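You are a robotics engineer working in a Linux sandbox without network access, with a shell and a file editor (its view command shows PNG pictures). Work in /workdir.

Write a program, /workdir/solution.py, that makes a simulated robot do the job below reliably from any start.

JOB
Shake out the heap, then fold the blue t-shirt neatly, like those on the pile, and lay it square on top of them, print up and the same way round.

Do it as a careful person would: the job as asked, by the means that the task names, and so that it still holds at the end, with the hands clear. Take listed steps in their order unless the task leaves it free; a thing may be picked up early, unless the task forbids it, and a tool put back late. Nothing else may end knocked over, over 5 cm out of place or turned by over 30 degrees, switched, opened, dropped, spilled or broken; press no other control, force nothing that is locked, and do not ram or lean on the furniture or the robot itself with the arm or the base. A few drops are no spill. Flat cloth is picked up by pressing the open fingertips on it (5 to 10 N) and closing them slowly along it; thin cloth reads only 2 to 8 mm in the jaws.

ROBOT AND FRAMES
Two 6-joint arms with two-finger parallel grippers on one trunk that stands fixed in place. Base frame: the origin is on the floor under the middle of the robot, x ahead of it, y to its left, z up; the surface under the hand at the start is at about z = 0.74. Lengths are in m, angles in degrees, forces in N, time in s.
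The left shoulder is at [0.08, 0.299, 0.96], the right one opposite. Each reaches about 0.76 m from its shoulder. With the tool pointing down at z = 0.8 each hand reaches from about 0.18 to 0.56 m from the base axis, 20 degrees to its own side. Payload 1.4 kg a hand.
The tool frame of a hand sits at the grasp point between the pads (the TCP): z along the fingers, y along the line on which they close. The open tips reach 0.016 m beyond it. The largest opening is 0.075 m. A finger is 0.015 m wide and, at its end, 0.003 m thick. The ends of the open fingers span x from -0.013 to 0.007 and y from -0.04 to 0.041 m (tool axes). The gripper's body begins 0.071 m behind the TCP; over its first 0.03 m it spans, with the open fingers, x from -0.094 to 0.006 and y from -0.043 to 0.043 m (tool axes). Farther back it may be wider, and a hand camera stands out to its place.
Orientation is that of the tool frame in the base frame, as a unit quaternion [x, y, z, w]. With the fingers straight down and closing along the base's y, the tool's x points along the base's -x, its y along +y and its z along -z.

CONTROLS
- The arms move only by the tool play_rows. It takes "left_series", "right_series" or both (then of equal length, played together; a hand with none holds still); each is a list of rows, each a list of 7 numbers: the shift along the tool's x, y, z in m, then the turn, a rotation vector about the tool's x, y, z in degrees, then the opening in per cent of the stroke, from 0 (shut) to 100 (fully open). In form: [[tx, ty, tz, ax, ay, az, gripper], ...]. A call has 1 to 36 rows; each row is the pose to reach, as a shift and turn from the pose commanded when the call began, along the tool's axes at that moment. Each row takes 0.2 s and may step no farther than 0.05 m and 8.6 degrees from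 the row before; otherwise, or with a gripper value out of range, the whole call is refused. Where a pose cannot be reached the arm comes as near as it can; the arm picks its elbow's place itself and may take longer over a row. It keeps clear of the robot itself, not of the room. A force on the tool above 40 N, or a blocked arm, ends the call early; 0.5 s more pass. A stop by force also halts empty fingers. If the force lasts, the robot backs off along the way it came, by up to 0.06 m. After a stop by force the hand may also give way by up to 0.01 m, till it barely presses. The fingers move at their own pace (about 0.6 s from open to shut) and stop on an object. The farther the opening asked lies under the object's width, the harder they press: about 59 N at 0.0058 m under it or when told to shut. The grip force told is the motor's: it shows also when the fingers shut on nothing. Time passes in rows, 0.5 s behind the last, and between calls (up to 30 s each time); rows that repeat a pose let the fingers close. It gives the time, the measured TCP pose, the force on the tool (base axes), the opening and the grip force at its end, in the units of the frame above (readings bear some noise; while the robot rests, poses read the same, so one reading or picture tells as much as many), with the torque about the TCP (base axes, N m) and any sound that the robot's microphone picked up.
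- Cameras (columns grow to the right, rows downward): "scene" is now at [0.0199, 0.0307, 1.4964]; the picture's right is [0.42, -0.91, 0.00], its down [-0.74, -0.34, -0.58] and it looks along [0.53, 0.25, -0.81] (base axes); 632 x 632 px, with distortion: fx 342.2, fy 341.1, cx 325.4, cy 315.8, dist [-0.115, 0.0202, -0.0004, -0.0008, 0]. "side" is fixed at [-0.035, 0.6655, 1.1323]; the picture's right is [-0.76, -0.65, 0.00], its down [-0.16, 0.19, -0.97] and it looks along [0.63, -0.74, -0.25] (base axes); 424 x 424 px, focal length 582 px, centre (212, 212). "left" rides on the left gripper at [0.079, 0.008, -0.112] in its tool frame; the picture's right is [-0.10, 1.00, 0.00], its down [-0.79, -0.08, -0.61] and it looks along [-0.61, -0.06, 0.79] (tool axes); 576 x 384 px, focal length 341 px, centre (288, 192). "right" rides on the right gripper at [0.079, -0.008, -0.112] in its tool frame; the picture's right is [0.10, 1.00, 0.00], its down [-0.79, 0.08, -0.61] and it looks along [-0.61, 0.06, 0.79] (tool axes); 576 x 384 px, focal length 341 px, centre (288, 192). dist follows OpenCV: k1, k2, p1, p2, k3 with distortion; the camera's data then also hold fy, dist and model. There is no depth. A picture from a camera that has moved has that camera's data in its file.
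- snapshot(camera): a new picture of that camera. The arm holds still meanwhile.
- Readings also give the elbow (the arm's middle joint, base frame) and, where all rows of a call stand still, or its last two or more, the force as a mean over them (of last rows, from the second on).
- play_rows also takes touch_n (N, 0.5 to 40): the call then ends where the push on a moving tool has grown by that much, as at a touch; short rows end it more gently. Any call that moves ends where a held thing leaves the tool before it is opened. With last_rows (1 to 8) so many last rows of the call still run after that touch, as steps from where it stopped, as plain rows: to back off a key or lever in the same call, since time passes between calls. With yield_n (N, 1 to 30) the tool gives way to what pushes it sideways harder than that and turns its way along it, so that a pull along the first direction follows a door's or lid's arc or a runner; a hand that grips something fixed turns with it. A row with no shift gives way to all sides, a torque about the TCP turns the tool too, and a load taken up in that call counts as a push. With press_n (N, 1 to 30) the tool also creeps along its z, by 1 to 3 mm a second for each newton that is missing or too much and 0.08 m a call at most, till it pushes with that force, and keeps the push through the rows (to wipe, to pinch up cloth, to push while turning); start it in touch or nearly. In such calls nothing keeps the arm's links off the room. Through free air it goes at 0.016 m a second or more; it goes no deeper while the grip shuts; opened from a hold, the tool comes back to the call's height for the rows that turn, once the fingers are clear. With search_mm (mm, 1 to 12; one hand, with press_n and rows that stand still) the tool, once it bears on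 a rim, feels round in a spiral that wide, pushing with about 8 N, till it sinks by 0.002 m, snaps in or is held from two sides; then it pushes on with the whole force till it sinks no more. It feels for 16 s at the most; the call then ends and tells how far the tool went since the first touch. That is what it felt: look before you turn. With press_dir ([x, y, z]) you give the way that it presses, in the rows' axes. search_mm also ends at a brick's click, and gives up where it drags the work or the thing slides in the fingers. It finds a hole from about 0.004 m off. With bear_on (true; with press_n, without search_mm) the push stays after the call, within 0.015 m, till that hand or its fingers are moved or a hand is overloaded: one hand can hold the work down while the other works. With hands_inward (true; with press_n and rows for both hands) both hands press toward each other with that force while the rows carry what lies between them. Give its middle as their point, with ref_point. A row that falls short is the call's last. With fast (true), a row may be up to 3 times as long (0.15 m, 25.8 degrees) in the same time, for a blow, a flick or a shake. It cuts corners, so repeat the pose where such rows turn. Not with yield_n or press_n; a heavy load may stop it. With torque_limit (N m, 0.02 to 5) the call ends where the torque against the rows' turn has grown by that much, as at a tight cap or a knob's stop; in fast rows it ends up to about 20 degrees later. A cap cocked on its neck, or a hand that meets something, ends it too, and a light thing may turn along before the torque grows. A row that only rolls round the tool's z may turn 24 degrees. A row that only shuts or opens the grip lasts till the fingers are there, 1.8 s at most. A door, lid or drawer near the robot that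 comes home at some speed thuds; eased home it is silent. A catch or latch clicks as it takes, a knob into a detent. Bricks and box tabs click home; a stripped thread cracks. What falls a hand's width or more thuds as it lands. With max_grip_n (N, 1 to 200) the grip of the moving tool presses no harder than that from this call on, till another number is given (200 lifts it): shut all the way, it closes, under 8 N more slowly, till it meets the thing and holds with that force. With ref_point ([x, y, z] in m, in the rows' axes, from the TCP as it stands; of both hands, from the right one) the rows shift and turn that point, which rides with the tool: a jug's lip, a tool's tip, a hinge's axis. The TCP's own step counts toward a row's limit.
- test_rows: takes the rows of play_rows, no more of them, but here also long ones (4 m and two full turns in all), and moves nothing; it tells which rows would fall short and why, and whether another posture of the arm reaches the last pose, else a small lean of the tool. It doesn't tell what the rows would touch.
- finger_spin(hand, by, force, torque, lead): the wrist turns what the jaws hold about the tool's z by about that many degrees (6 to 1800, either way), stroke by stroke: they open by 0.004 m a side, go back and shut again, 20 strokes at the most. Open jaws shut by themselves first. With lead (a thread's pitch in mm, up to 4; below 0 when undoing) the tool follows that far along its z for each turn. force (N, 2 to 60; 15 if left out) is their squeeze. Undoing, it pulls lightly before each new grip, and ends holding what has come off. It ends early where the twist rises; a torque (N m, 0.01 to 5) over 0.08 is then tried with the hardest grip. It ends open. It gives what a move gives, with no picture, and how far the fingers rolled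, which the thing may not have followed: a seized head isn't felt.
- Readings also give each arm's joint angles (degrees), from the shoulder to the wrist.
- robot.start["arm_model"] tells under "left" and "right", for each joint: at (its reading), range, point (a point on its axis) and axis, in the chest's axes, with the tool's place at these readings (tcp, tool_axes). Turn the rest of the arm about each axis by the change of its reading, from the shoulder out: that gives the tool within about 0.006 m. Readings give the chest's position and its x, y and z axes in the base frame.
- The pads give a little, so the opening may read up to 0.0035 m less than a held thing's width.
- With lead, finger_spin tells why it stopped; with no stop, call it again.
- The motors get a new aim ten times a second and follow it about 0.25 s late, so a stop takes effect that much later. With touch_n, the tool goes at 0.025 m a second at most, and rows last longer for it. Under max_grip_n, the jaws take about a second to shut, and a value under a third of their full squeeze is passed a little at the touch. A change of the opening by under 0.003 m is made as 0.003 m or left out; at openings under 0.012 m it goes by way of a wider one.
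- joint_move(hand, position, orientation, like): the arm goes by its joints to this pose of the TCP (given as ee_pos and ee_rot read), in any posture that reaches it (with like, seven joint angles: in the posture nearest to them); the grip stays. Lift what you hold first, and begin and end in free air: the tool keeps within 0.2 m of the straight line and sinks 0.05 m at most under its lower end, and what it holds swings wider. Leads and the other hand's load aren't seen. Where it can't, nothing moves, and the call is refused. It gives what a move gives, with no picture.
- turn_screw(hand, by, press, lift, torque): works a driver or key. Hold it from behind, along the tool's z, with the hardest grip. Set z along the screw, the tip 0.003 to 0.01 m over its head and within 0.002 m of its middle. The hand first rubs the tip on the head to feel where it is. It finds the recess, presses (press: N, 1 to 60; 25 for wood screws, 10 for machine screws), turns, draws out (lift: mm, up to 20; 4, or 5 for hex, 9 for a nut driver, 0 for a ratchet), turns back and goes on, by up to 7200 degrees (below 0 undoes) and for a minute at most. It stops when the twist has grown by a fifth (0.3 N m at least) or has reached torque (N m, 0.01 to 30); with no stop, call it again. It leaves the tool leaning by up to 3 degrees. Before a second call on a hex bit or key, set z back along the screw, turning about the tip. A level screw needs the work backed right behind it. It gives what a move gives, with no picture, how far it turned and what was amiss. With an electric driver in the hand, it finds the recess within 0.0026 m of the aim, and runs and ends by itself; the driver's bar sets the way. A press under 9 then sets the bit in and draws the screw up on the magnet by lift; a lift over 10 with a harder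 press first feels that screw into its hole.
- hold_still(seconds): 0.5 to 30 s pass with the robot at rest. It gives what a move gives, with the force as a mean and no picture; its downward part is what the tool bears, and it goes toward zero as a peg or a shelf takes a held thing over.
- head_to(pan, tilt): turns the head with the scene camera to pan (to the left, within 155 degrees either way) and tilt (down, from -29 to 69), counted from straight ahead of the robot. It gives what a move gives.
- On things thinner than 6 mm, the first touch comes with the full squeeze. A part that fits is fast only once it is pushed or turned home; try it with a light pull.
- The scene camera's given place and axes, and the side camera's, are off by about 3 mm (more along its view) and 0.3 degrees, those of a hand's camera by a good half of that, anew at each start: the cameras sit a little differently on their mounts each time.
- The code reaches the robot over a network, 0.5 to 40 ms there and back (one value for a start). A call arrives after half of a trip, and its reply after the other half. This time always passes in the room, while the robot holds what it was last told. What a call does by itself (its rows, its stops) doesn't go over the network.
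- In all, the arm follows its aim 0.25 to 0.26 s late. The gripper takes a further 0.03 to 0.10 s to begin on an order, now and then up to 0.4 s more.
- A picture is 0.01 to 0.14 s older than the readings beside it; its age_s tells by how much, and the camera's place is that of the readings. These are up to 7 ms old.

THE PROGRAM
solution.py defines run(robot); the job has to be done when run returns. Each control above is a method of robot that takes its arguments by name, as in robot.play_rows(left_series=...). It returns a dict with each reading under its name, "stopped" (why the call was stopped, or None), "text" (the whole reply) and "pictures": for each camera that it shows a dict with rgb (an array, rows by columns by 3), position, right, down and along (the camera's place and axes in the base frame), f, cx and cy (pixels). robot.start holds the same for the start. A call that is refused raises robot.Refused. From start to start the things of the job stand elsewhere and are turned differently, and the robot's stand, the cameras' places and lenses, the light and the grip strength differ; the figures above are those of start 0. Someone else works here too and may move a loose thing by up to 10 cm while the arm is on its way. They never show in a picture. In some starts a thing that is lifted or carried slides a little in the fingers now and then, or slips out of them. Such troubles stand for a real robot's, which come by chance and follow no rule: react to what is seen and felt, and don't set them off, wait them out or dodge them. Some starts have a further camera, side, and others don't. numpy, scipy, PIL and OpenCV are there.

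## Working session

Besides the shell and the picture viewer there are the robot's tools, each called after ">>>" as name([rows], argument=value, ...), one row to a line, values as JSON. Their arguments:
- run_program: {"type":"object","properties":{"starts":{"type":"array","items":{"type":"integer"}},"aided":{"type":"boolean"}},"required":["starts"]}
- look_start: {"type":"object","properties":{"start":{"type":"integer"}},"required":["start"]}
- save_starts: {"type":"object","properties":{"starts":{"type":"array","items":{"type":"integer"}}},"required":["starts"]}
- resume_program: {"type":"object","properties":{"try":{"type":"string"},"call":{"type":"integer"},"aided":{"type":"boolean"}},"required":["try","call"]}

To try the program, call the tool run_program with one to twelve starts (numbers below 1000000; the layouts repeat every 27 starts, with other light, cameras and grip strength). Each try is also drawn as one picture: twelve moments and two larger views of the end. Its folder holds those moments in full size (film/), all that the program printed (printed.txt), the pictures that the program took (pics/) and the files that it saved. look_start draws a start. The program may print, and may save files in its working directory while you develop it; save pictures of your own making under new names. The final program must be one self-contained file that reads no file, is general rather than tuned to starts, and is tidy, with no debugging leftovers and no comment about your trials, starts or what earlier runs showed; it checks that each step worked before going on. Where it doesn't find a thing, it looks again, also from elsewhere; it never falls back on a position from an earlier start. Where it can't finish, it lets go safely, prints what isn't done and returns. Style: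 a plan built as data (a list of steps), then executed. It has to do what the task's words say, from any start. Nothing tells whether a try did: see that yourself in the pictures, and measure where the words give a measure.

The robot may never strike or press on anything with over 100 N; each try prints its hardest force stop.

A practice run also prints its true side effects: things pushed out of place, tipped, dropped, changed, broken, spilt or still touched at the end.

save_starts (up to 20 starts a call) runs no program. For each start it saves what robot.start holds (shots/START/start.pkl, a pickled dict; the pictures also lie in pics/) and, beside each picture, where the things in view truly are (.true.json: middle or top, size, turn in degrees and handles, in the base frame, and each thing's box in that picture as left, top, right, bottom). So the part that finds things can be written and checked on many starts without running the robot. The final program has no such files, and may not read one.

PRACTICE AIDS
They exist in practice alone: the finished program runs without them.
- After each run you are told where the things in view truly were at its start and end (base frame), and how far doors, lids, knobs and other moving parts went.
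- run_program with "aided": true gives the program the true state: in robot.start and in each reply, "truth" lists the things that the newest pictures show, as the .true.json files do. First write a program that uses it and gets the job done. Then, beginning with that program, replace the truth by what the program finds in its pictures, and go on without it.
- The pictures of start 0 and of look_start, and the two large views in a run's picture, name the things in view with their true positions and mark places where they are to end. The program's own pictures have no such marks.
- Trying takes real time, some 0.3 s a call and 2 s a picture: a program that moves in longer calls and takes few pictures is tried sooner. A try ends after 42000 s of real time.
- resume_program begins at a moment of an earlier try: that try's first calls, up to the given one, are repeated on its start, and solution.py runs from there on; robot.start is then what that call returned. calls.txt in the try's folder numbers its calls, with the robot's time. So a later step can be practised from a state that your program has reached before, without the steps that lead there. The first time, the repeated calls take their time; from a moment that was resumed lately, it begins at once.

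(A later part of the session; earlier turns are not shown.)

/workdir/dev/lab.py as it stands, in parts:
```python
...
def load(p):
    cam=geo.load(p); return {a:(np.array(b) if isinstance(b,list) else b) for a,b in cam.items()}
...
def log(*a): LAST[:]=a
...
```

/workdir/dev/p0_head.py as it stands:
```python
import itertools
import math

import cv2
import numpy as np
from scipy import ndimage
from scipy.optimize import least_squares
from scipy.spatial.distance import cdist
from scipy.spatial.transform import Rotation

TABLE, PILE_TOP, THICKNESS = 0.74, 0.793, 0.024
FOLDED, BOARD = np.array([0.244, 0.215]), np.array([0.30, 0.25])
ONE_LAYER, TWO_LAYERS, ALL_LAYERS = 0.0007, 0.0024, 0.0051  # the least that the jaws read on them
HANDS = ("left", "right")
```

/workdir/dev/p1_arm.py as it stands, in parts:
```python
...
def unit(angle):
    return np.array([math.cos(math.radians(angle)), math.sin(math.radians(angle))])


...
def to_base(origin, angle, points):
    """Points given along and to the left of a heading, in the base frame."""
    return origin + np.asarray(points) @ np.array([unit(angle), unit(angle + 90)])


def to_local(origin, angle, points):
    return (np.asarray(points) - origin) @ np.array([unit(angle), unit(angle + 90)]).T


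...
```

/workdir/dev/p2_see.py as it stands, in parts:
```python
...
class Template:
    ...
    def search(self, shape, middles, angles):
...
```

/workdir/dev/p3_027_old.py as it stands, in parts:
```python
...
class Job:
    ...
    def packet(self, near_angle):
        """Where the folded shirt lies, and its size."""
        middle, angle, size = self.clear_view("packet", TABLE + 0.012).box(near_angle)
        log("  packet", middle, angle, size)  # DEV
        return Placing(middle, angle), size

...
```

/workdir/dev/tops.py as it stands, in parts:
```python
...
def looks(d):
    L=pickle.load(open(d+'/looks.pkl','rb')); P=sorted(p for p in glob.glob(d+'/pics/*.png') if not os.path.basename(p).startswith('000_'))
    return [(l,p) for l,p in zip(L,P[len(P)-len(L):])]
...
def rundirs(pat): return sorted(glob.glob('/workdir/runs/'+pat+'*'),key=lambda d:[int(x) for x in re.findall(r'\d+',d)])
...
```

View /workdir/tmp/a.jpg

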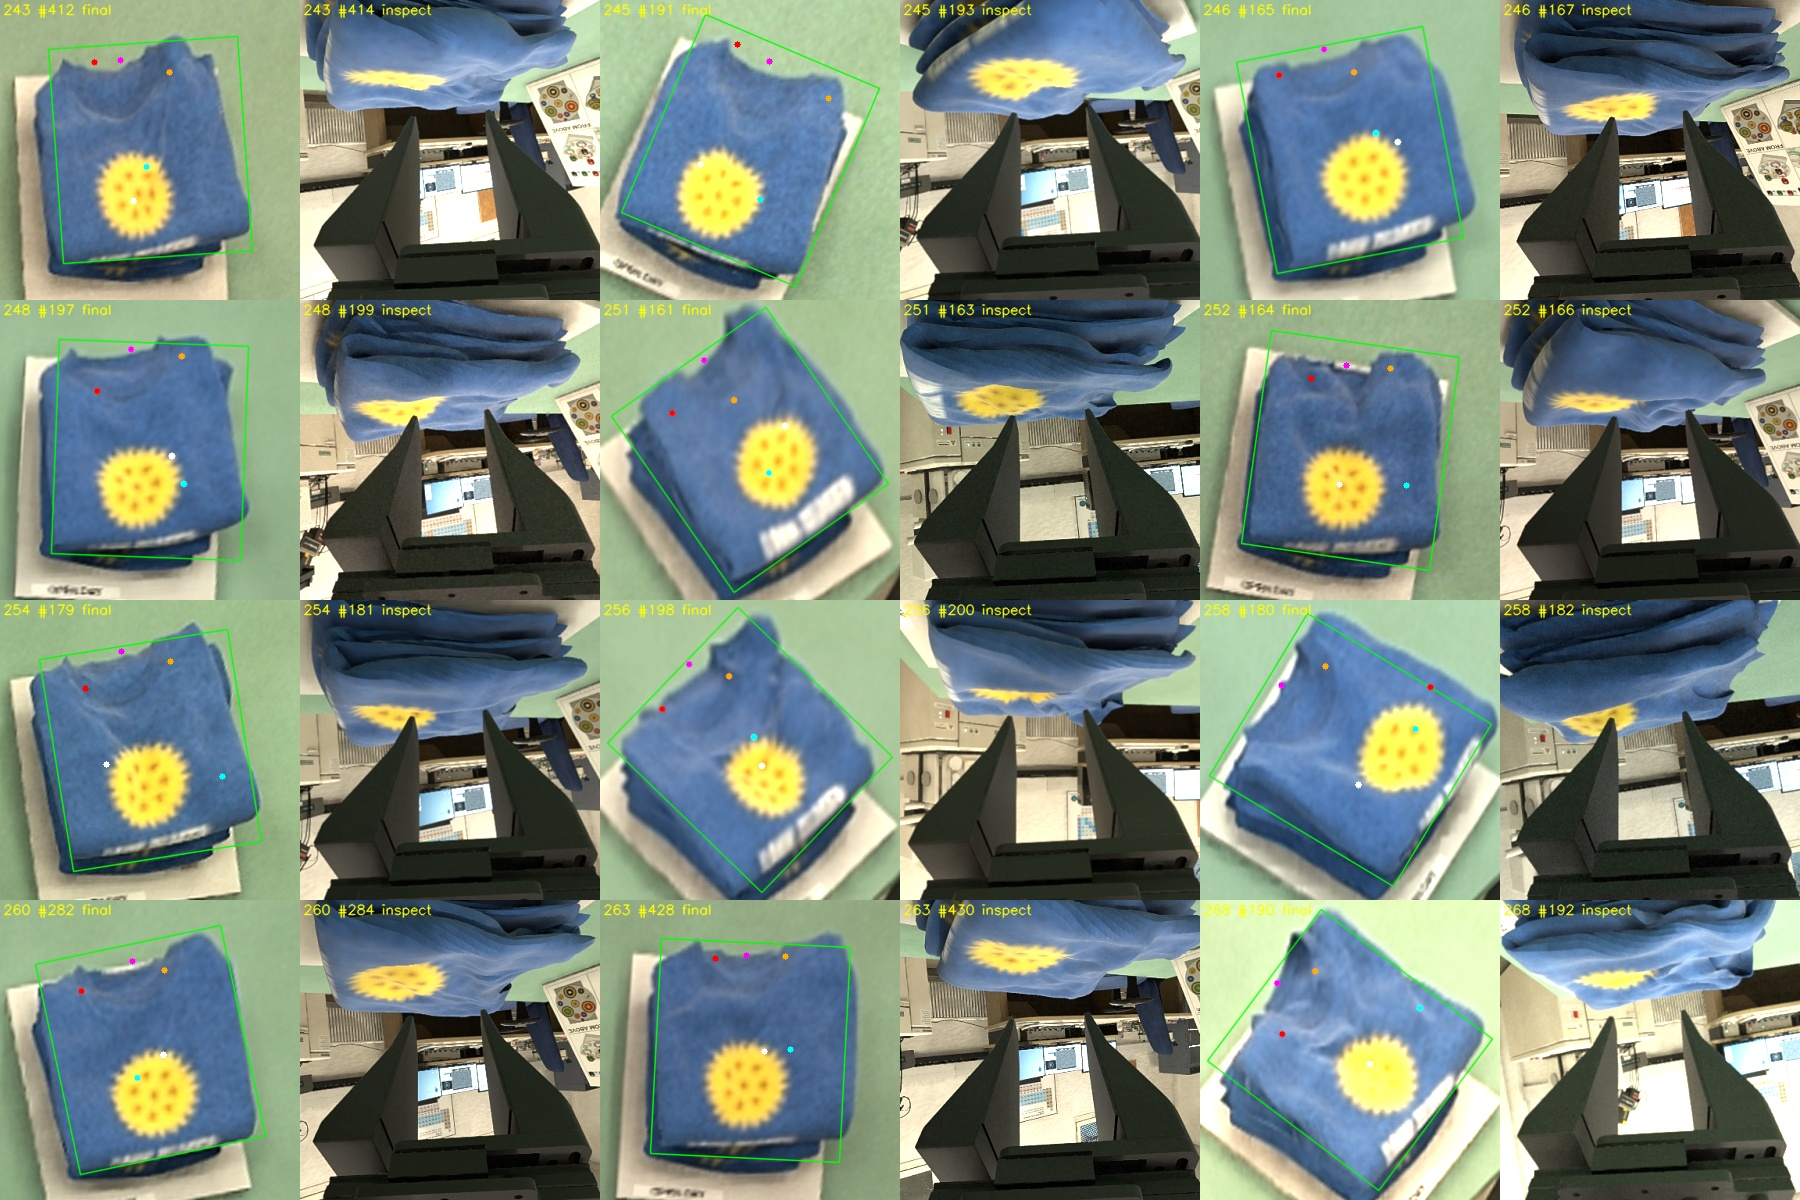

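```bash
cd /workdir && for s in 263 248 268; do echo == $s; grep -A26 -m1 "STEP lay it on the pile" runs/047_start$s/log.txt | grep -v TEXT | cut -c1-110 | sed '/TROUBLE/q'; grep "^  packet" runs/047_start$s/log.txt | uniq | cut -c1-90; done; echo == 256;  grep -A16 -m1 "STEP turn it round" runs/047_start256/log.txt | grep -v TEXT | cut -c1-110| sed '/STOP/{n;q}'
```

```text
== 263
STEP lay it on the pile t 282.8
  #161 t=284.8 real=2978 rows=6
      l [0.566 0.17  0.854] y26 t0 b-62 err=[-12   7  -9] F=[-3 -2  0] w=43.4
      r [ 0.505 -0.06   0.862] y-54 t0 b62 err=[-26  -9 -24] F=[-2  0 -1] w=43.8
  #162 t=286.9 real=2980 rows=8
      l [0.566 0.17  0.752] y26 t0 b-62 err=[-3  0  2] F=[-7  0  4] w=43.4
      r [ 0.505 -0.06   0.76 ] y-60 t6 b56 err=[1 2 9] F=[-2 -4  7] w=43.8
  #163 t=287.6 real=2980 rows=1
      l [0.566 0.17  0.745] y26 t0 b-62 err=[-1  0  5] F=[-7 -1  4] w=43.4
      r [ 0.505 -0.06   0.753] y-66 t6 b56 err=[ 4  1 16] F=[-4 -4 10] w=43.8
  #164 t=288.4 real=2981 rows=1
      l [0.566 0.17  0.738] y26 t0 b-62 err=[-1 -1 13] F=[-8  0  7] w=43.2
  #165 t=290.0 real=2982 rows=13 STOP=stopped in row 6 (right hand): the force on the tool passed its limit at
      l [0.563 0.158 0.736] y26 t0 b-62 err=[ 9  1 15] F=[-3 -2  2] w=46.1
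      r [ 0.508 -0.048  0.754] y-54 t6 b56 err=[14 -3 17] F=[-1 -1 -2] w=43.8
  #166 t=290.8 real=2983 rows=1
      l [0.572 0.159 0.756] y24 t3 b-64 err=[ 0  1 -6] F=[ 0 -2 -3] w=46.1
  #167 t=291.6 real=2983 rows=1
      l [0.572 0.159 0.762] y24 t3 b-64 err=[ -2   1 -11] F=[ 4  0 -4] w=46.2
  #168 t=292.3 real=2984 rows=1
      l [0.572 0.159 0.767] y24 t3 b-64 err=[ -3   1 -12] F=[ 6  0 -5] w=46.2
  #169 t=294.3 real=2985 rows=6
      l [0.588 0.227 0.822] y24 t3 b-64 err=[  1   0 -20] F=[ 0  0 -3] w=22.2
  packet [0.558 0.005] -61.88901604105229 [0.237 0.204] fill 0.95 out 0.005 [-0.049  0.004
  packet [0.485 0.068] -13.947267860538187 [0.229 0.21 ] fill 0.94 out 0.007 [-0.049  0.00
  packet [0.485 0.067] -14.022002725487503 [0.229 0.209] fill 0.94 out 0.007 [-0.049  0.00
  packet [0.485 0.068] -14.432018015846086 [0.229 0.21 ] fill 0.94 out 0.007 [-0.049  0.00
  packet [0.485 0.067] -13.887162667011541 [0.229 0.21 ] fill 0.94 out 0.007 [-0.049  0.00
  packet [0.485 0.068] -14.006938376292624 [0.229 0.21 ] fill 0.94 out 0.007 [-0.049  0.00
  packet [0.485 0.067] -13.966187253587545 [0.229 0.209] fill 0.94 out 0.007 [-0.049  0.00
  packet [ 0.529 -0.006] -78.63344445936156 [0.228 0.215] fill 0.95 out 0.004 [-0.054  0.0
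  packet [0.444 0.096] -17.655039311633907 [0.225 0.218] fill 0.94 out 0.004 [-0.052  0.01
== 248
STEP lay it on the pile t 249.3
  #159 t=251.8 real=2614 rows=7
      l [0.54  0.229 0.862] y31 t0 b-62 err=[-7  0 -3] F=[-7 -3  2] w=43.4
      r [ 0.5   -0.014  0.862] y-49 t0 b62 err=[-10  -2  -2] F=[-5 -3  3] w=45.1
  #160 t=253.9 real=2615 rows=8
      l [0.54  0.229 0.76 ] y31 t0 b-62 err=[-2  0  5] F=[-8 -2  3] w=43.2
      r [ 0.5   -0.014  0.76 ] y-49 t0 b56 err=[0 0 5] F=[-5 -1  2] w=45.1
  #161 t=254.7 real=2616 rows=1
      l [0.54  0.229 0.753] y31 t0 b-62 err=[-2  0 11] F=[-8 -1  6] w=43.2
      r [ 0.5   -0.014  0.753] y-55 t0 b56 err=[ 3  3 12] F=[1 0 4] w=45.1
  #162 t=255.7 real=2616 rows=11 STOP=stopped in row 3 (right hand): the force on the tool passed its limit at
      l [0.538 0.217 0.749] y31 t0 b-62 err=[ 4  9 16] F=[-2 -3  0] w=43.2
      r [ 0.502 -0.003  0.75 ] y-55 t0 b62 err=[ 6 -6 12] F=[ 0 -1 -3] w=44.9
  #163 t=256.9 real=2617 rows=1
      l [0.543 0.226 0.771] y30 t1 b-63 err=[ 0  0 -4] F=[-1 -1 -1] w=46.1
  #164 t=258.9 real=2619 rows=6
      l [0.554 0.295 0.826] y30 t1 b-63 err=[ -5  -1 -25] F=[-1 -2 -4] w=22.1
  #165 t=259.6 real=2619 rows=1
      r [ 0.507 -0.009  0.768] y-55 t0 b61 err=[-1 -1 -6] F=[ 1  0 -5] w=44.9
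  #166 t=260.3 real=2620 rows=1
      r [ 0.507 -0.009  0.774] y-55 t0 b61 err=[ -2  -1 -10] F=[ 2  2 -5] w=45.1
  #167 t=262.9 real=2621 rows=9
  packet [0.535 0.033] -71.31858403512678 [0.23  0.216] fill 0.93 out 0.010 [-0.057  0.015
  packet [0.461 0.121] -9.468482680485533 [0.226 0.217] fill 0.93 out 0.008 [-0.056  0.014
  packet [0.461 0.121] -8.900358396078769 [0.227 0.217] fill 0.92 out 0.007 [-0.056  0.015
== 268
STEP lay it on the pile t 203.3
  #127 t=205.6 real=2118 rows=7
      l [0.543 0.213 0.858] y30 t0 b-62 err=[-10   1  -4] F=[-7 -2  1] w=43.4
      r [ 0.502 -0.027  0.867] y-50 t0 b62 err=[-19  -8 -13] F=[-4 -2  3] w=45.4
  #128 t=207.5 real=2119 rows=7
      l [0.543 0.213 0.756] y30 t0 b-62 err=[-3 -1  2] F=[-6 -2  4] w=43.4
      r [ 0.502 -0.027  0.765] y-50 t0 b62 err=[-5 -2  3] F=[-4 -2  6] w=45.3
  #129 t=208.3 real=2120 rows=1
      l [0.543 0.213 0.749] y30 t0 b-62 err=[-2  0  4] F=[-8 -2  4] w=43.4
      r [ 0.502 -0.027  0.758] y-50 t0 b62 err=[-4 -1 10] F=[-8 -5  9] w=45.3
  #130 t=209.0 real=2121 rows=1
      l [0.543 0.213 0.742] y30 t0 b-62 err=[-1 -1 11] F=[-8  0  6] w=43.4
  #131 t=211.1 real=2139 rows=11 STOP=stopped in row 8 (left hand): the force on the tool passed its limit at 
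      l [0.534 0.162 0.738] y30 t0 b-62 err=[ 6  8 12] F=[-2 -3  0] w=37.4
      r [0.51  0.025 0.753] y-50 t0 b62 err=[ 2  0 11] F=[2 1 0] w=22.9
  #132 t=211.8 real=2151 rows=1
      l [0.541 0.17  0.756] y26 t5 b-64 err=[ 1  0 -2] F=[ 0 -2 -2] w=45.1
  #133 t=213.7 real=2184 rows=6
      l [0.552 0.239 0.811] y26 t5 b-64 err=[  8  10 -15] F=[ 0 -2 -2] w=22.2
  #134 t=214.9 real=2203 rows=1
      r [0.512 0.025 0.77 ] y-48 t1 b63 err=[2 1 0] F=[ 5  2 -4] w=45.0
  #135 t=221.6 real=2314 rows=6
      r [ 0.501 -0.044  0.825] y-48 t1 b63 err=[11  1 14] F=[ 3  2 -2] w=22.9
  packet [0.537 0.072] -37.874643566726895 [0.244 0.213] fill 0.95 out 0.001 [-0.045  0.01
  packet [0.478 0.103] -9.501176339071115 [0.239 0.214] fill 0.93 out 0.004 [-0.047  0.009
  packet [0.475 0.101] -9.888384182703255 [0.237 0.211] fill 0.94 out 0.006 [-0.045  0.011
== 256
STEP turn it round t 180.7
  #112 t=182.6 real=1844 rows=5
      l [0.488 0.248 0.86 ] y49 t0 b-62 err=[ -8   3 -11] F=[0 1 2] w=45.1
  #113 t=184.5 real=1846 rows=7
      l [0.488 0.248 0.758] y49 t0 b-62 err=[-4  1  1] F=[-4  0  4] w=45.1
  #114 t=185.2 real=1846 rows=1
      l [0.488 0.248 0.751] y49 t0 b-62 err=[-3  0  2] F=[-3  0  4] w=45.1
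  #115 t=186.0 real=1847 rows=1
      l [0.488 0.248 0.744] y49 t0 b-62 err=[0 0 9] F=[-6  0  8] w=44.8
  #116 t=188.0 real=1857 rows=11 STOP=stopped in row 8 (left hand): the force on the tool passed its limit at 
      l [0.52  0.221 0.738] y49 t0 b-62 err=[ 1  6 13] F=[ 0 -1  1] w=37.8
```

```bash
cd /workdir && for d in runs/047_start*; do echo $d $(grep -B3 "LOOK scooped" $d/log.txt | grep -oE "w=[0-9.]*|LOOK" | tr '\n' ' '); done; S=300 C=6 python3 dev/all.py 047 "strip,packet,scooped,hanging,placed held,final" 258; cp tmp/a.jpg tmp/b.jpg
```

```text
runs/047_start243 w=6.1 w=7.7 LOOK
runs/047_start245 w=5.1 w=7.5 LOOK
runs/047_start246 w=6.8 w=7.6 LOOK
runs/047_start248 w=6.5 w=7.7 LOOK
runs/047_start251 w=6.8 w=6.5 LOOK
runs/047_start252 w=6.0 w=4.3 LOOK w=6.3 w=7.7 LOOK
runs/047_start254 w=7.2 w=6.8 LOOK
runs/047_start256 w=4.2 w=7.0 LOOK w=4.5 w=7.0 LOOK w=4.8 w=7.4 LOOK
runs/047_start258 w=4.4 w=6.8 LOOK w=4.8 w=8.0 LOOK
runs/047_start260 w=7.3 w=7.2 LOOK
runs/047_start263 w=8.3 w=7.4 LOOK
runs/047_start268 w=6.9 w=7.4 LOOK
```

View /workdir/tmp/b.jpg

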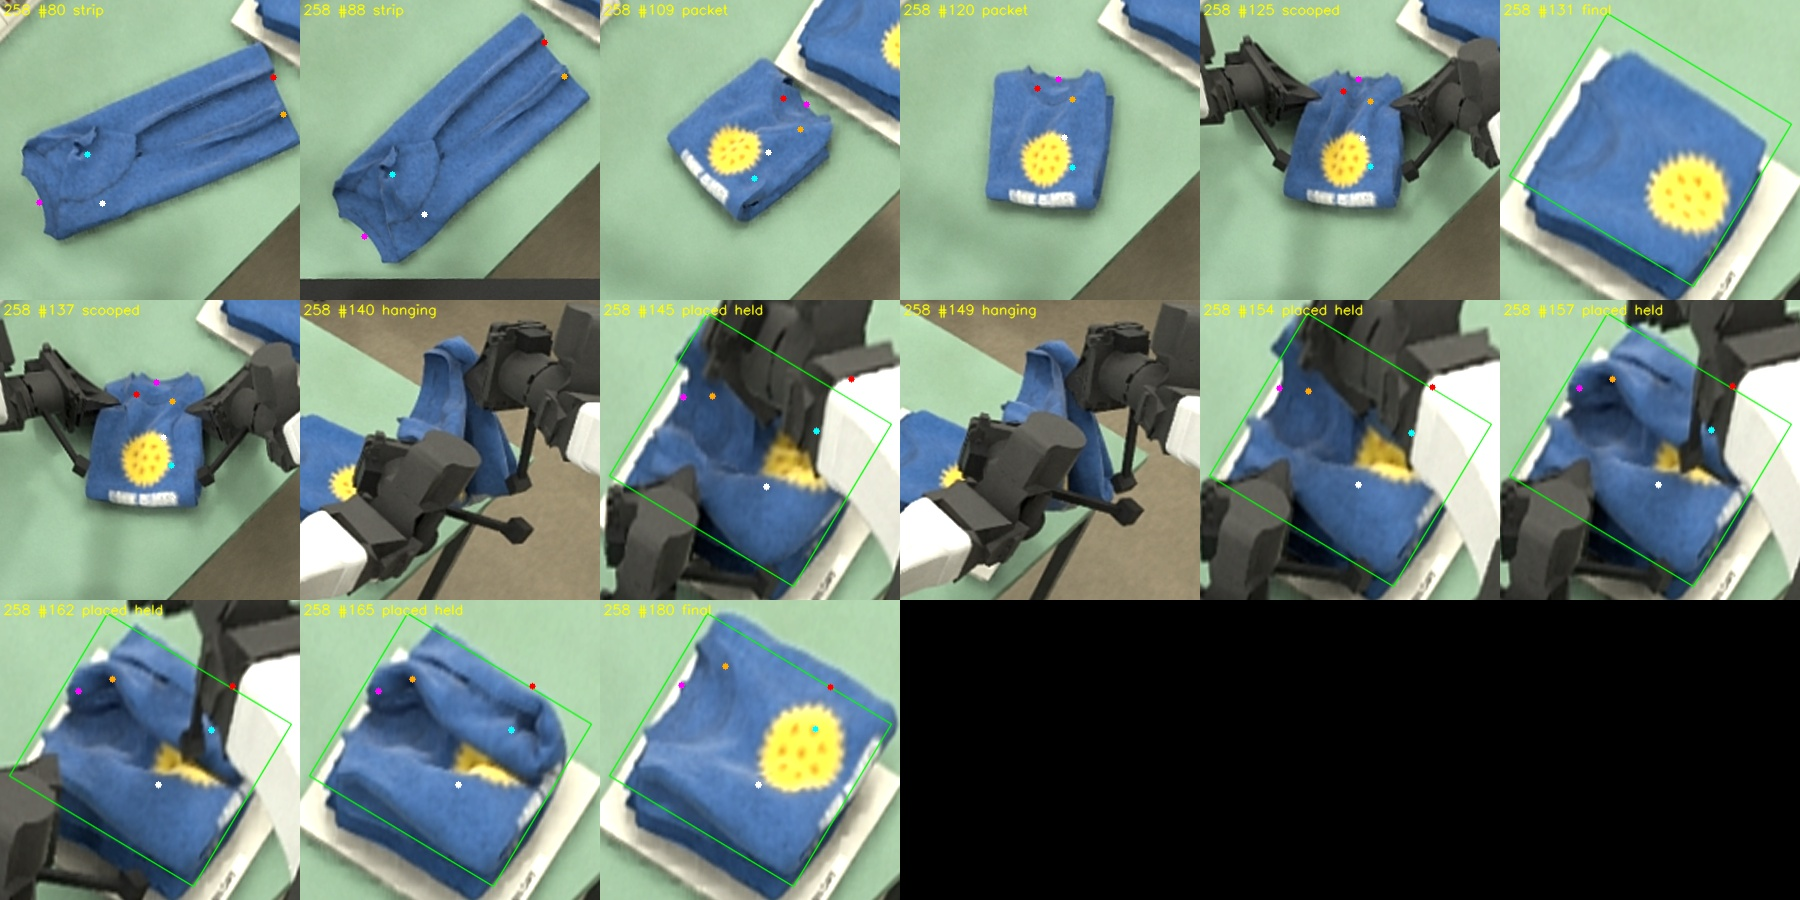

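```bash
cd /workdir && cat > dev/shift.py <<'E'
exec(open('/workdir/dev/lab.py').read())
num=lambda s:[float(x) for x in re.findall(r'-?\d+\.?\d*(?:e-?\d+)?',s)]
for run in sys.argv[1:]:
  for d in rundirs(run):
    L={l['n']:l for l in pickle.load(open(d+'/looks.pkl','rb'))}; n=0; step=''; strip=packet=None; out=''; lastw=[]
    def lateral(ang):
        t=[t for t in (L[n]['truth'] or []) if t['name']=='blue t-shirt']
        if not t: return np.nan
        t=t[0]; return (np.array(t['neck'][:2])-np.mean(t['own_corners'][:2],0)[:2])@unit(ang+90)
    for line in open(d+'/log.txt'):
        m=re.match(r'\s*#(\d+) LOOK',line)
        if m: n=int(m[1])
        if line.startswith('  pile'): v=num(line); pile=(np.array(v[:2]),v[2])
        if line.startswith('STEP'):
            if 'turn it round' in line and 'half' in step: out+='shift %3.0f strip %.0f packet %s %.0f'%(1000*(lateral(packet[2])-l0),strip[2],np.array(packet[:2]),packet[2])
            if 'on the pile' in line and 'on the pile' not in step:
                out+=' -> %s %.0f gap %.0f w'%(np.array(packet[:2]),packet[2],1000*(to_local(*pile,to_base(np.array(packet[:2]),packet[2],(0.06,-0.105)))[1]-0.1075))
            step=line
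            if 'half' in line: l0=lateral(strip[2]); out+='\n%s L%2d '%(d[-3:],int(d.split('start')[-1])%27)
        if line.startswith('  strip'): strip=num(line)
        if line.startswith('  packet'): packet=num(line)
        if ' w=' in line: lastw=(lastw+[line.split('w=')[1].strip()])[-2:]
        if 'LOOK scooped' in line: out+=' '+'/'.join(lastw)
        if 'STOP=' in line and 'pile' in step: out+=' STOP'+re.search(r'row (\d+) \((.)',line).expand(r'\1\2')
    print(out,end='')
E
python3 dev/shift.py 040 042 047
```

```text
192 L 3 shift  11 strip -71 packet [ 0.504 -0.013] -79 -> [0.451 0.078] -13 gap 127 w 6.8/8.1
194 L 5 shift  -0 strip -62 packet [0.538 0.031] -70 -> [0.487 0.103] -18 gap 155 w STOP4r 6.5/6.5
197 L 8 shift -12 strip -48 packet [0.524 0.095] -56 -> [0.475 0.147] -16 gap 139 w STOP7l STOP7l 6.1/6.6
199 L10 
200 L11 shift   3 strip -64 packet [0.53  0.027] -70 -> [0.476 0.101] -14 gap 156 w 8.8/6.4
204 L15 shift  16 strip -54 packet [0.536 0.062] -51 -> [0.487 0.107] -14 gap 144 w 6.6/4.2 6.7/7.2
210 L21 shift  14 strip -62 packet [0.55  0.025] -73 -> [0.496 0.105] -18 gap 128 w STOP7l 4.7/6.8 5.3/6.8
214 L25 shift   3 strip -52 packet [0.507 0.078] -55 -> [0.455 0.124] -18 gap 158 w STOP5r 5.0/6.1 5.0/6.8
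215 L26 shift  -4 strip -62 packet [0.536 0.035] -68 -> [0.455 0.124] -9 gap 170 w 7.0/6.5
220 L 4 shift   4 strip -72 packet [0.523 0.005] -84 -> [0.456 0.128] -6 gap 229 w 7.0/7.6
224 L 8 shift  28 strip -51 packet [0.52 0.11] -64 -> [0.442 0.187] -8 gap 184 w 4.6/6.5 6.8/7.2
226 L10 shift  20 strip -70 packet [0.539 0.007] -76
231 L15 shift  18 strip -49 packet [0.522 0.099] -56 -> [0.449 0.161] -1 gap 191 w 7.9/4.7 7.9/6.8
238 L22 shift  10 strip -66 packet [0.515 0.022] -70 -> [0.436 0.109] -7 gap 199 w 7.0/7.0
239 L23 shift -11 strip -48 packet [0.545 0.094] -52 -> [0.467 0.14 ] -9 gap 119 w 7.0/6.8
241 L25 shift  20 strip -56 packet [0.506 0.09 ] -63 -> [0.426 0.159] -11 gap 189 w 5.0/6.4 5.0/6.2
243 L 0 shift  13 strip -64 packet [0.528 0.021] -75 -> [0.443 0.122] -14 gap 196 w 6.1/7.7
245 L 2 shift  12 strip -68 packet [0.519 0.004] -72 -> [0.433 0.097] -9 gap 192 w 5.1/7.5
246 L 3 shift  -3 strip -68 packet [0.536 0.01 ] -87 -> [0.445 0.134] -7 gap 188 w 6.8/7.6
248 L 5 shift  27 strip -62 packet [0.535 0.033] -71 -> [0.461 0.121] -9 gap 175 w STOP3r 6.5/7.7
251 L 8 shift   5 strip -48 packet [0.486 0.068] -55 -> [0.412 0.118] -4 gap 146 w 6.8/6.5
252 L 9 shift  41 strip -63 packet [0.531 0.022] -79 -> [0.453 0.128] -12 gap 201 w 6.0/4.3 6.3/7.7
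254 L11 shift  19 strip -64 packet [0.529 0.031] -72 -> [0.45 0.12] -6 gap 178 w 7.2/6.8
256 L13 shift   7 strip -50 packet [0.512 0.105] -56 -> [0.444 0.168] -9 gap 189 w 4.2/7.0 4.5/7.0 4.8/7.4
258 L15 shift   9 strip -48 packet [0.566 0.078] -50 -> [0.494 0.125] -5 gap 145 w 4.4/6.8 4.8/8.0
260 L17 shift  -5 strip -62 packet [0.534 0.036] -66 -> [0.454 0.11 ] -9 gap 170 w 7.3/7.2
263 L20 shift   0 strip -62 packet [0.558 0.005] -62 -> [0.485 0.068] -14 gap 142 w STOP6r STOP5r STOP4r STOP4r STOP3r
263 L20 shift   3 strip -69 packet [ 0.529 -0.006] -79 -> [0.444 0.096] -18 gap 167 w 8.3/7.4
268 L25 shift -15 strip -46 packet [0.537 0.072] -38 -> [0.478 0.103] -10 gap 111 w STOP8l 6.9/7.4
```

```bash
cd /workdir && wc -l dev/p*.py && cat dev/p0_head.py dev/p1_arm.py
```

```text
    16 dev/p0_head.py
   250 dev/p1_026_old.py
   243 dev/p1_027_old.py
   241 dev/p1_028_old.py
   251 dev/p1_034_old.py
   251 dev/p1_035_old.py
   251 dev/p1_040_old.py
   251 dev/p1_arm.py
   235 dev/p1_five_old.py
   190 dev/p1_old.py
   332 dev/p2_027_old.py
   341 dev/p2_028_old.py
   341 dev/p2_035_old.py
   361 dev/p2_040_old.py
   264 dev/p2_old.py
   350 dev/p2_see.py
   419 dev/p3_017_old.py
   414 dev/p3_018_old.py
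   432 dev/p3_020_old.py
   506 dev/p3_022_old.py
   566 dev/p3_026_old.py
   574 dev/p3_027_old.py
   700 dev/p3_028_old.py
   723 dev/p3_034_old.py
   728 dev/p3_035_old.py
   747 dev/p3_040_old.py
   758 dev/p3_042_old.py
   425 dev/p3_flap_old.py
   792 dev/p3_job.py
   382 dev/p3_shoulder_old.py
   406 dev/p3_side_old.py
    24 dev/pinches.py
 12764 total
import itertools
import math

import cv2
import numpy as np
from scipy import ndimage
from scipy.optimize import least_squares
from scipy.spatial.distance import cdist
from scipy.spatial.transform import Rotation

TABLE, PILE_TOP, THICKNESS = 0.74, 0.793, 0.024
FOLDED, BOARD = np.array([0.244, 0.215]), np.array([0.30, 0.25])
ONE_LAYER, TWO_LAYERS, ALL_LAYERS = 0.0007, 0.0024, 0.0051  # the least that the jaws read on them
HANDS = ("left", "right")


class Trouble(Exception):
    """A step did not work out."""


def heading(vector):
    return math.degrees(math.atan2(vector[1], vector[0]))


def unit(angle):
    return np.array([math.cos(math.radians(angle)), math.sin(math.radians(angle))])


def wrap(angle):
    return (angle + 180) % 360 - 180


def distance(a, b):
    return float(np.linalg.norm(np.asarray(a) - b))


def to_base(origin, angle, points):
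    """Points given along and to the left of a heading, in the base frame."""
    return origin + np.asarray(points) @ np.array([unit(angle), unit(angle + 90)])


def to_local(origin, angle, points):
    return (np.asarray(points) - origin) @ np.array([unit(angle), unit(angle + 90)]).T


# ---------------------------------------------------------------- arm geometry
# A pose is (x, y, z, yaw, tilt, bank): the fingertips are at x, y, z and pinch a ridge that runs along the heading yaw.
# The fingers lean from straight down by tilt toward that heading, and by bank about the ridge to its left.

SHOULDER = {"left": np.array([0.06, 0.3, 0.96]), "right": np.array([0.06, -0.3, 0.96])}
UPPER_ARM, FOREARM, FOREARM_BEND = 0.264, math.hypot(0.245, 0.06), math.atan2(0.06, 0.245)
JOINT_LOW, JOINT_HIGH = np.array([-140, -60, 6, -82, 10, -110]), np.array([140, 110, 164, 82, 170, 110])
PLATE_LOW, PLATE_HIGH = np.array([-0.3, -0.42, 0.765]), np.array([0.157, 0.42, 0.842])
HAND_POINTS = np.array([[0, 0, -0.016], [-0.02, 0, -0.061], [-0.042, 0, -0.106], [-0.044, 0, -0.146], [0.079, 0, -0.128]])
RADII_AT_PLATE = np.array([0.04] * 4 + [0.069] * 2 + [0.033, 0.059, 0.059, 0.068, 0.058])
RADII_AT_PILE, RISES_AT_PILE = np.array([[0.04, 0.018]] * 6 + [[-1, 0], [0.018, 0.018], [0.062, 0], [0.06, 0], [0.034, 0.018]]).T
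RADII_AT_ARM = np.array([0.075, 0.051, 0.051, 0.051, 0.03, 0.064, 0.025, 0.028, 0.039, 0.044, 0.008])
PINCH_REACH, FINGERTIP, ARM_GAP, NO_PILE = 0.675, 0.016, 0.035, (np.array([9.0, 0.0]), 0)


def tool_axes(poses):
    return Rotation.from_euler("ZXY", poses[..., [3, 5, 4]] * [1, 1, -1] + [0, 0, 180], degrees=True).as_matrix()


def tool_frame(pose):
    """Place and axes of the tool frame at a pose."""
    axes = tool_axes(pose)
    return pose[:3] - FINGERTIP * axes[:, 2], axes


def pose_of(tip, turn):
    yaw, bank, pitch = turn.as_euler("ZXY", degrees=True)
    return np.array([*tip, yaw, wrap(180 - pitch), bank])


def blend(a, b, share):
    """The pose that lies this share of the shortest way from one pose to another."""
    first, last = (Rotation.from_matrix(tool_axes(pose)) for pose in (a, b))
    return pose_of((a + share * (b - a))[:3], Rotation.from_rotvec(share * (last * first.inv()).as_rotvec()) * first)


def turn_between(a, b):
    """The most that the tool turns while its angles change evenly from one pose to another."""
    yaw, tilt, bank = (b - a)[3:6]
    return math.sqrt(yaw**2 + tilt**2 + bank**2 + max(0, *(-2 * yaw * tilt * math.sin(math.radians(pose[5])) for pose in (a, b))))


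def solve_arm(hand, poses):
    """Joint angles, spare reach, and points along the forearm and hand."""
    axes = tool_axes(poses)
    x, y, z = np.moveaxis(axes, -1, 0)
    wrist = poses[:, :3] - 0.1823 * z - 0.044 * x - SHOULDER[hand]
    swing = np.arctan2(wrist[:, 1], wrist[:, 0])
    out, up = np.stack([np.cos(swing), np.sin(swing), 0 * swing], axis=-1), np.array([0.0, 0.0, 1.0])
    aside = np.arcsin(np.clip(z[:, 1] * out[:, 0] - z[:, 0] * out[:, 1], -1, 1))
    pitch = np.arctan2(-z[:, 2], (z * out).sum(axis=1))
    r, h = (wrist * out).sum(axis=1) - 0.02 - 0.074 * np.cos(pitch), wrist[:, 2] + 0.074 * np.sin(pitch)
    d = np.clip(np.hypot(r, h), 0.02, UPPER_ARM + FOREARM - 1e-6)
    upper = np.arctan2(h, r) + np.arccos((UPPER_ARM**2 + d * d - FOREARM**2) / (2 * UPPER_ARM * d))
    fore = upper - np.arccos((d * d - UPPER_ARM**2 - FOREARM**2) / (2 * UPPER_ARM * FOREARM)) - FOREARM_BEND
    level = -out * np.sin(pitch)[:, None] - up * np.cos(pitch)[:, None]
    roll = np.arctan2(-(y * level).sum(axis=1), (x * level).sum(axis=1))
    joints = np.degrees(np.stack([swing, np.pi / 2 - upper, upper - fore, pitch + fore, np.pi / 2 + aside, roll], axis=-1))
    elbow = out * (0.02 + UPPER_ARM * np.cos(upper))[:, None] + up * UPPER_ARM * np.sin(upper)[:, None]
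    forearm_end = out * (r + 0.02)[:, None] + up * h[:, None]
    arm = np.stack([elbow + t * (forearm_end - elbow) for t in (0, 0.25, 0.5, 0.75, 1)] + [wrist], axis=1)
    points = np.concatenate([SHOULDER[hand] + arm, poses[:, None, :3] + np.einsum("kj,nij->nki", HAND_POINTS, axes)], axis=1)
    return joints, UPPER_ARM + FOREARM - np.hypot(r, h), points


def arm_gaps(left_poses, right_poses):
    """The gap between the arms for each left pose (rows) with each right pose (columns)."""
    left, right = solve_arm("left", left_poses)[2], solve_arm("right", right_poses)[2]
    gaps = cdist(left.reshape(-1, 3), right.reshape(-1, 3)).reshape(*left.shape[:2], *right.shape[:2])
    return (gaps - RADII_AT_ARM[:, None, None] - RADII_AT_ARM).min(axis=(1, 3))


TURNS = np.array(sorted(((0, 0, 0, yaw, tilt, 0) for yaw in range(-120, 121, 6) for tilt in range(-120, 121, 3)), key=np.linalg.norm), float)
BANKED_TURNS = np.array(sorted(itertools.product([0], [0], [0, 0.015, 0.03], *[range(-60, 61, 6)] * 3), key=lambda turn: math.hypot(1200 * turn[2], *turn[3:])))


def facing(hand, point, z, tilt=8.0, yaw=None):
    """A pose over a point with the hand facing away from its shoulder, or turned from there toward yaw."""
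    away = heading(np.asarray(point[:2]) - SHOULDER[hand][:2])
    return np.array([point[0], point[1], z, away + (0 if yaw is None else np.clip(yaw - away, -95, 95)), tilt, 0])


# ---------------------------------------------------------------- moving

class Arms:
    """Plays paths of poses and keeps track of what each hand was last told."""

    def __init__(self, robot):
        self.robot, self.reading = robot, robot.start
        self.pose, self.frame, self.unsure, self.pile = {}, {}, set(), NO_PILE
        self.opening = {hand: 100.0 if self.width(hand) > 0.01 else 0.0 for hand in HANDS}
        for hand in HANDS:
            self.adopt_reading(hand)

    def position(self, hand):
        return self.reading[hand + "_ee_pos"] + Rotation.from_quat(self.reading[hand + "_ee_rot"]).apply([0, 0, FINGERTIP])

    def width(self, hand):
        return self.reading[hand + "_gripper_width"]

    def holds(self, hand):
        return self.opening[hand] < 10 and self.width(hand) > ONE_LAYER

    def adopt_reading(self, hand):
        turn = Rotation.from_quat(self.reading[hand + "_ee_rot"])
        self.pose[hand] = pose_of(self.position(hand), turn)
        self.frame[hand] = (np.array(self.reading[hand + "_ee_pos"]), turn.as_matrix())
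        self.unsure.add(hand)

    def anchor(self, hand):
        """Tells a hand its pose outright, so that later shifts start from a known place."""
        place, axes = self.frame[hand]
        self.reading = self.robot.joint_move(hand=hand, position=place.tolist(), orientation=Rotation.from_matrix(axes).as_quat().tolist())
        self.unsure.discard(hand)

    def allowed(self, hand, poses):
        """Which poses are in reach and keep the hand off table, pile, base plate and its own shoulder."""
        joints, spare, points = solve_arm(hand, poses)
        to_plate = np.linalg.norm(points - np.clip(points, PLATE_LOW, PLATE_HIGH), axis=-1) - RADII_AT_PLATE
        beside_pile = np.linalg.norm((np.abs(to_local(*self.pile, points[..., :2])) - FOLDED / 2).clip(0), axis=-1)
        heights = points[..., 2] + (np.where(beside_pile[:, 6:7] < 0.015, PILE_TOP + 0.012, TABLE) - poses[:, 2:3]).clip(0)
        to_pile = np.hypot(beside_pile, (heights - PILE_TOP - RISES_AT_PILE).clip(0)) - RADII_AT_PILE
        return ((spare > 0.006) & (np.abs(poses[:, 4] - 55) < 71) & (np.abs(poses[:, 5]) < 85) & np.all((joints > JOINT_LOW) & (joints < JOINT_HIGH), axis=1)
                & (to_plate.min(axis=1) > 0.008) & (to_pile.min(axis=1) > 0) & (heights[:, -1] > TABLE + 0.038)
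                & (np.linalg.norm(points[:, 4:] - SHOULDER[hand], axis=-1).min(axis=1) > 0.12))

    def near_poses(self, hand, pose, count):
        """Some allowed poses at this place, the least turned first; if there are none, at the nearest place with some."""
        pose, turns = np.array(pose, float), BANKED_TURNS if pose[5] else TURNS
        for _ in range(40):
            options = np.empty((0, 6))
            for some in np.split(turns, [200, 1000]):
                options = np.vstack([options, (pose + some)[self.allowed(hand, pose + some)]])
                if len(options) >= count:
                    break
            if len(options):
                return options[:count]
            away = pose[:2] - SHOULDER[hand][:2]
            pose[:2] += 0.006 * (-away / np.linalg.norm(away) if np.linalg.norm(away) > 0.5 and pose[0] > 0.24 else unit(0))
        raise Trouble(f"the {hand} hand cannot reach its place")

    def resolved(self, wishes):
        """Allowed poses near the wished ones that keep the arms apart, and the gap between the arms."""
        poses = {hand: np.array(wishes.get(hand, self.pose[hand]), float)[None] for hand in HANDS}
        if all(self.allowed(hand, poses[hand])[0] for hand in wishes) and arm_gaps(*poses.values()) > ARM_GAP:
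            return {hand: poses[hand][0] for hand in wishes}, ARM_GAP
        for count, stride in ((6, 1), (60, 1), (300, 5)):
            left, right = (self.near_poses(hand, poses[hand][0], count)[::stride] if hand in wishes else poses[hand] for hand in HANDS)
            gaps = arm_gaps(left, right)
            if gaps.max() > ARM_GAP:
                break
        turned = [np.linalg.norm((some - poses[hand])[:, 3:], axis=1) for hand, some in zip(HANDS, (left, right))]
        cost = np.hypot(turned[0][:, None], turned[1]) + 3000 * np.maximum(ARM_GAP - gaps, 0)
        i, j = np.unravel_index(np.argmin(cost), cost.shape)
        return {hand: pose for hand, pose in zip(HANDS, (left[i], right[j])) if hand in wishes}, gaps[i, j]

    def rows_through(self, paths, step, turn):
        """Pose and opening of each hand, row by row, along waypoints (pose, opening); None keeps what was."""
        def needed(a, b):
            return max(1, *(math.ceil(max(distance(a[hand][:3], b[hand][:3]) / step, turn_between(a[hand], b[hand]) / turn) - 0.03)
                            for hand in a))

        def settled(row):
            poses = self.resolved({hand: state[:6] for hand, state in row.items()})[0]
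            return {hand: np.append(poses[hand], row[hand][6]) for hand in row}

        def between(a, b, count):
            return [{hand: a[hand] + (b[hand] - a[hand]) * k / count for hand in a} for k in range(1, count + 1)]

        rows = [{hand: np.append(self.pose[hand], self.opening[hand]) for hand in paths}]
        for waypoint in zip(*paths.values()):
            goal = {hand: np.append(rows[-1][hand][:6] if pose is None else pose, rows[-1][hand][6] if opening is None else opening)
                    for hand, (pose, opening) in zip(paths, waypoint)}
            if all(pose is None for pose, _ in waypoint):
                rows.append(goal)
                continue
            goal = settled(goal)
            for row in [settled(row) for row in between(rows[-1], goal, needed(rows[-1], goal))[:-1]] + [goal]:
                rows += between(rows[-1], row, needed(rows[-1], row))
        return rows[1:]

    def play(self, paths, speed=0.225):
        """Moves the named hands together through their waypoints."""
        fast, shortfalls = speed > 0.24, 0
        limits = speed * 0.2, min(24.0, 34 * speed) if fast else 8.0
        rows = self.rows_through(paths, *limits)
        while rows:
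            played = self.play_rows(rows[:36], fast)
            rows = rows[played:]
            if self.reading["stopped"]:
                raise Trouble(self.reading["stopped"])
            if "out of reach" in self.reading["text"]:
                shortfalls += 1
                if shortfalls > 4:
                    raise Trouble("an arm keeps falling short of its path")
                rows = self.rows_through({hand: [(row[hand][:6], row[hand][6]) for row in rows] for hand in paths}, *limits)

    def play_rows(self, rows, fast):
        """Plays rows in one call and returns how many of them were played."""
        series = {}
        for hand in rows[0]:
            origin, axes = self.frame[hand]
            series[hand + "_series"] = [
                [*((tool_frame(row[hand])[0] - origin) @ axes).tolist(),
                 *Rotation.from_matrix(axes.T @ tool_axes(row[hand])).as_rotvec(degrees=True).tolist(),
                 float(np.clip(row[hand][6], 0, 100))] for row in rows]
        self.reading = self.robot.play_rows(**series, fast=fast)
        cut_short = self.reading["stopped"] or "out of reach" in self.reading["text"]
        last = len(rows) - 1
        if cut_short:
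            last = int(np.argmin([sum(distance(row[hand][:3], self.position(hand)) for hand in row) for row in rows]))
        for hand, state in rows[last].items():
            self.pose[hand], self.opening[hand], self.frame[hand] = state[:6].copy(), state[6], tool_frame(state)
        log_move(self, rows[0], rows)  # DEV
        if cut_short:
            for hand in rows[0]:
                self.adopt_reading(hand)
        return last + 1

    def shifted(self, hand, by=(0, 0), up=0.0, back=0.0):
        """The hand's pose, moved along the table, raised and drawn back along the fingers."""
        return self.pose[hand] + [*([*by, up] - back * tool_axes(self.pose[hand])[:, 2]), 0, 0, 0]
```

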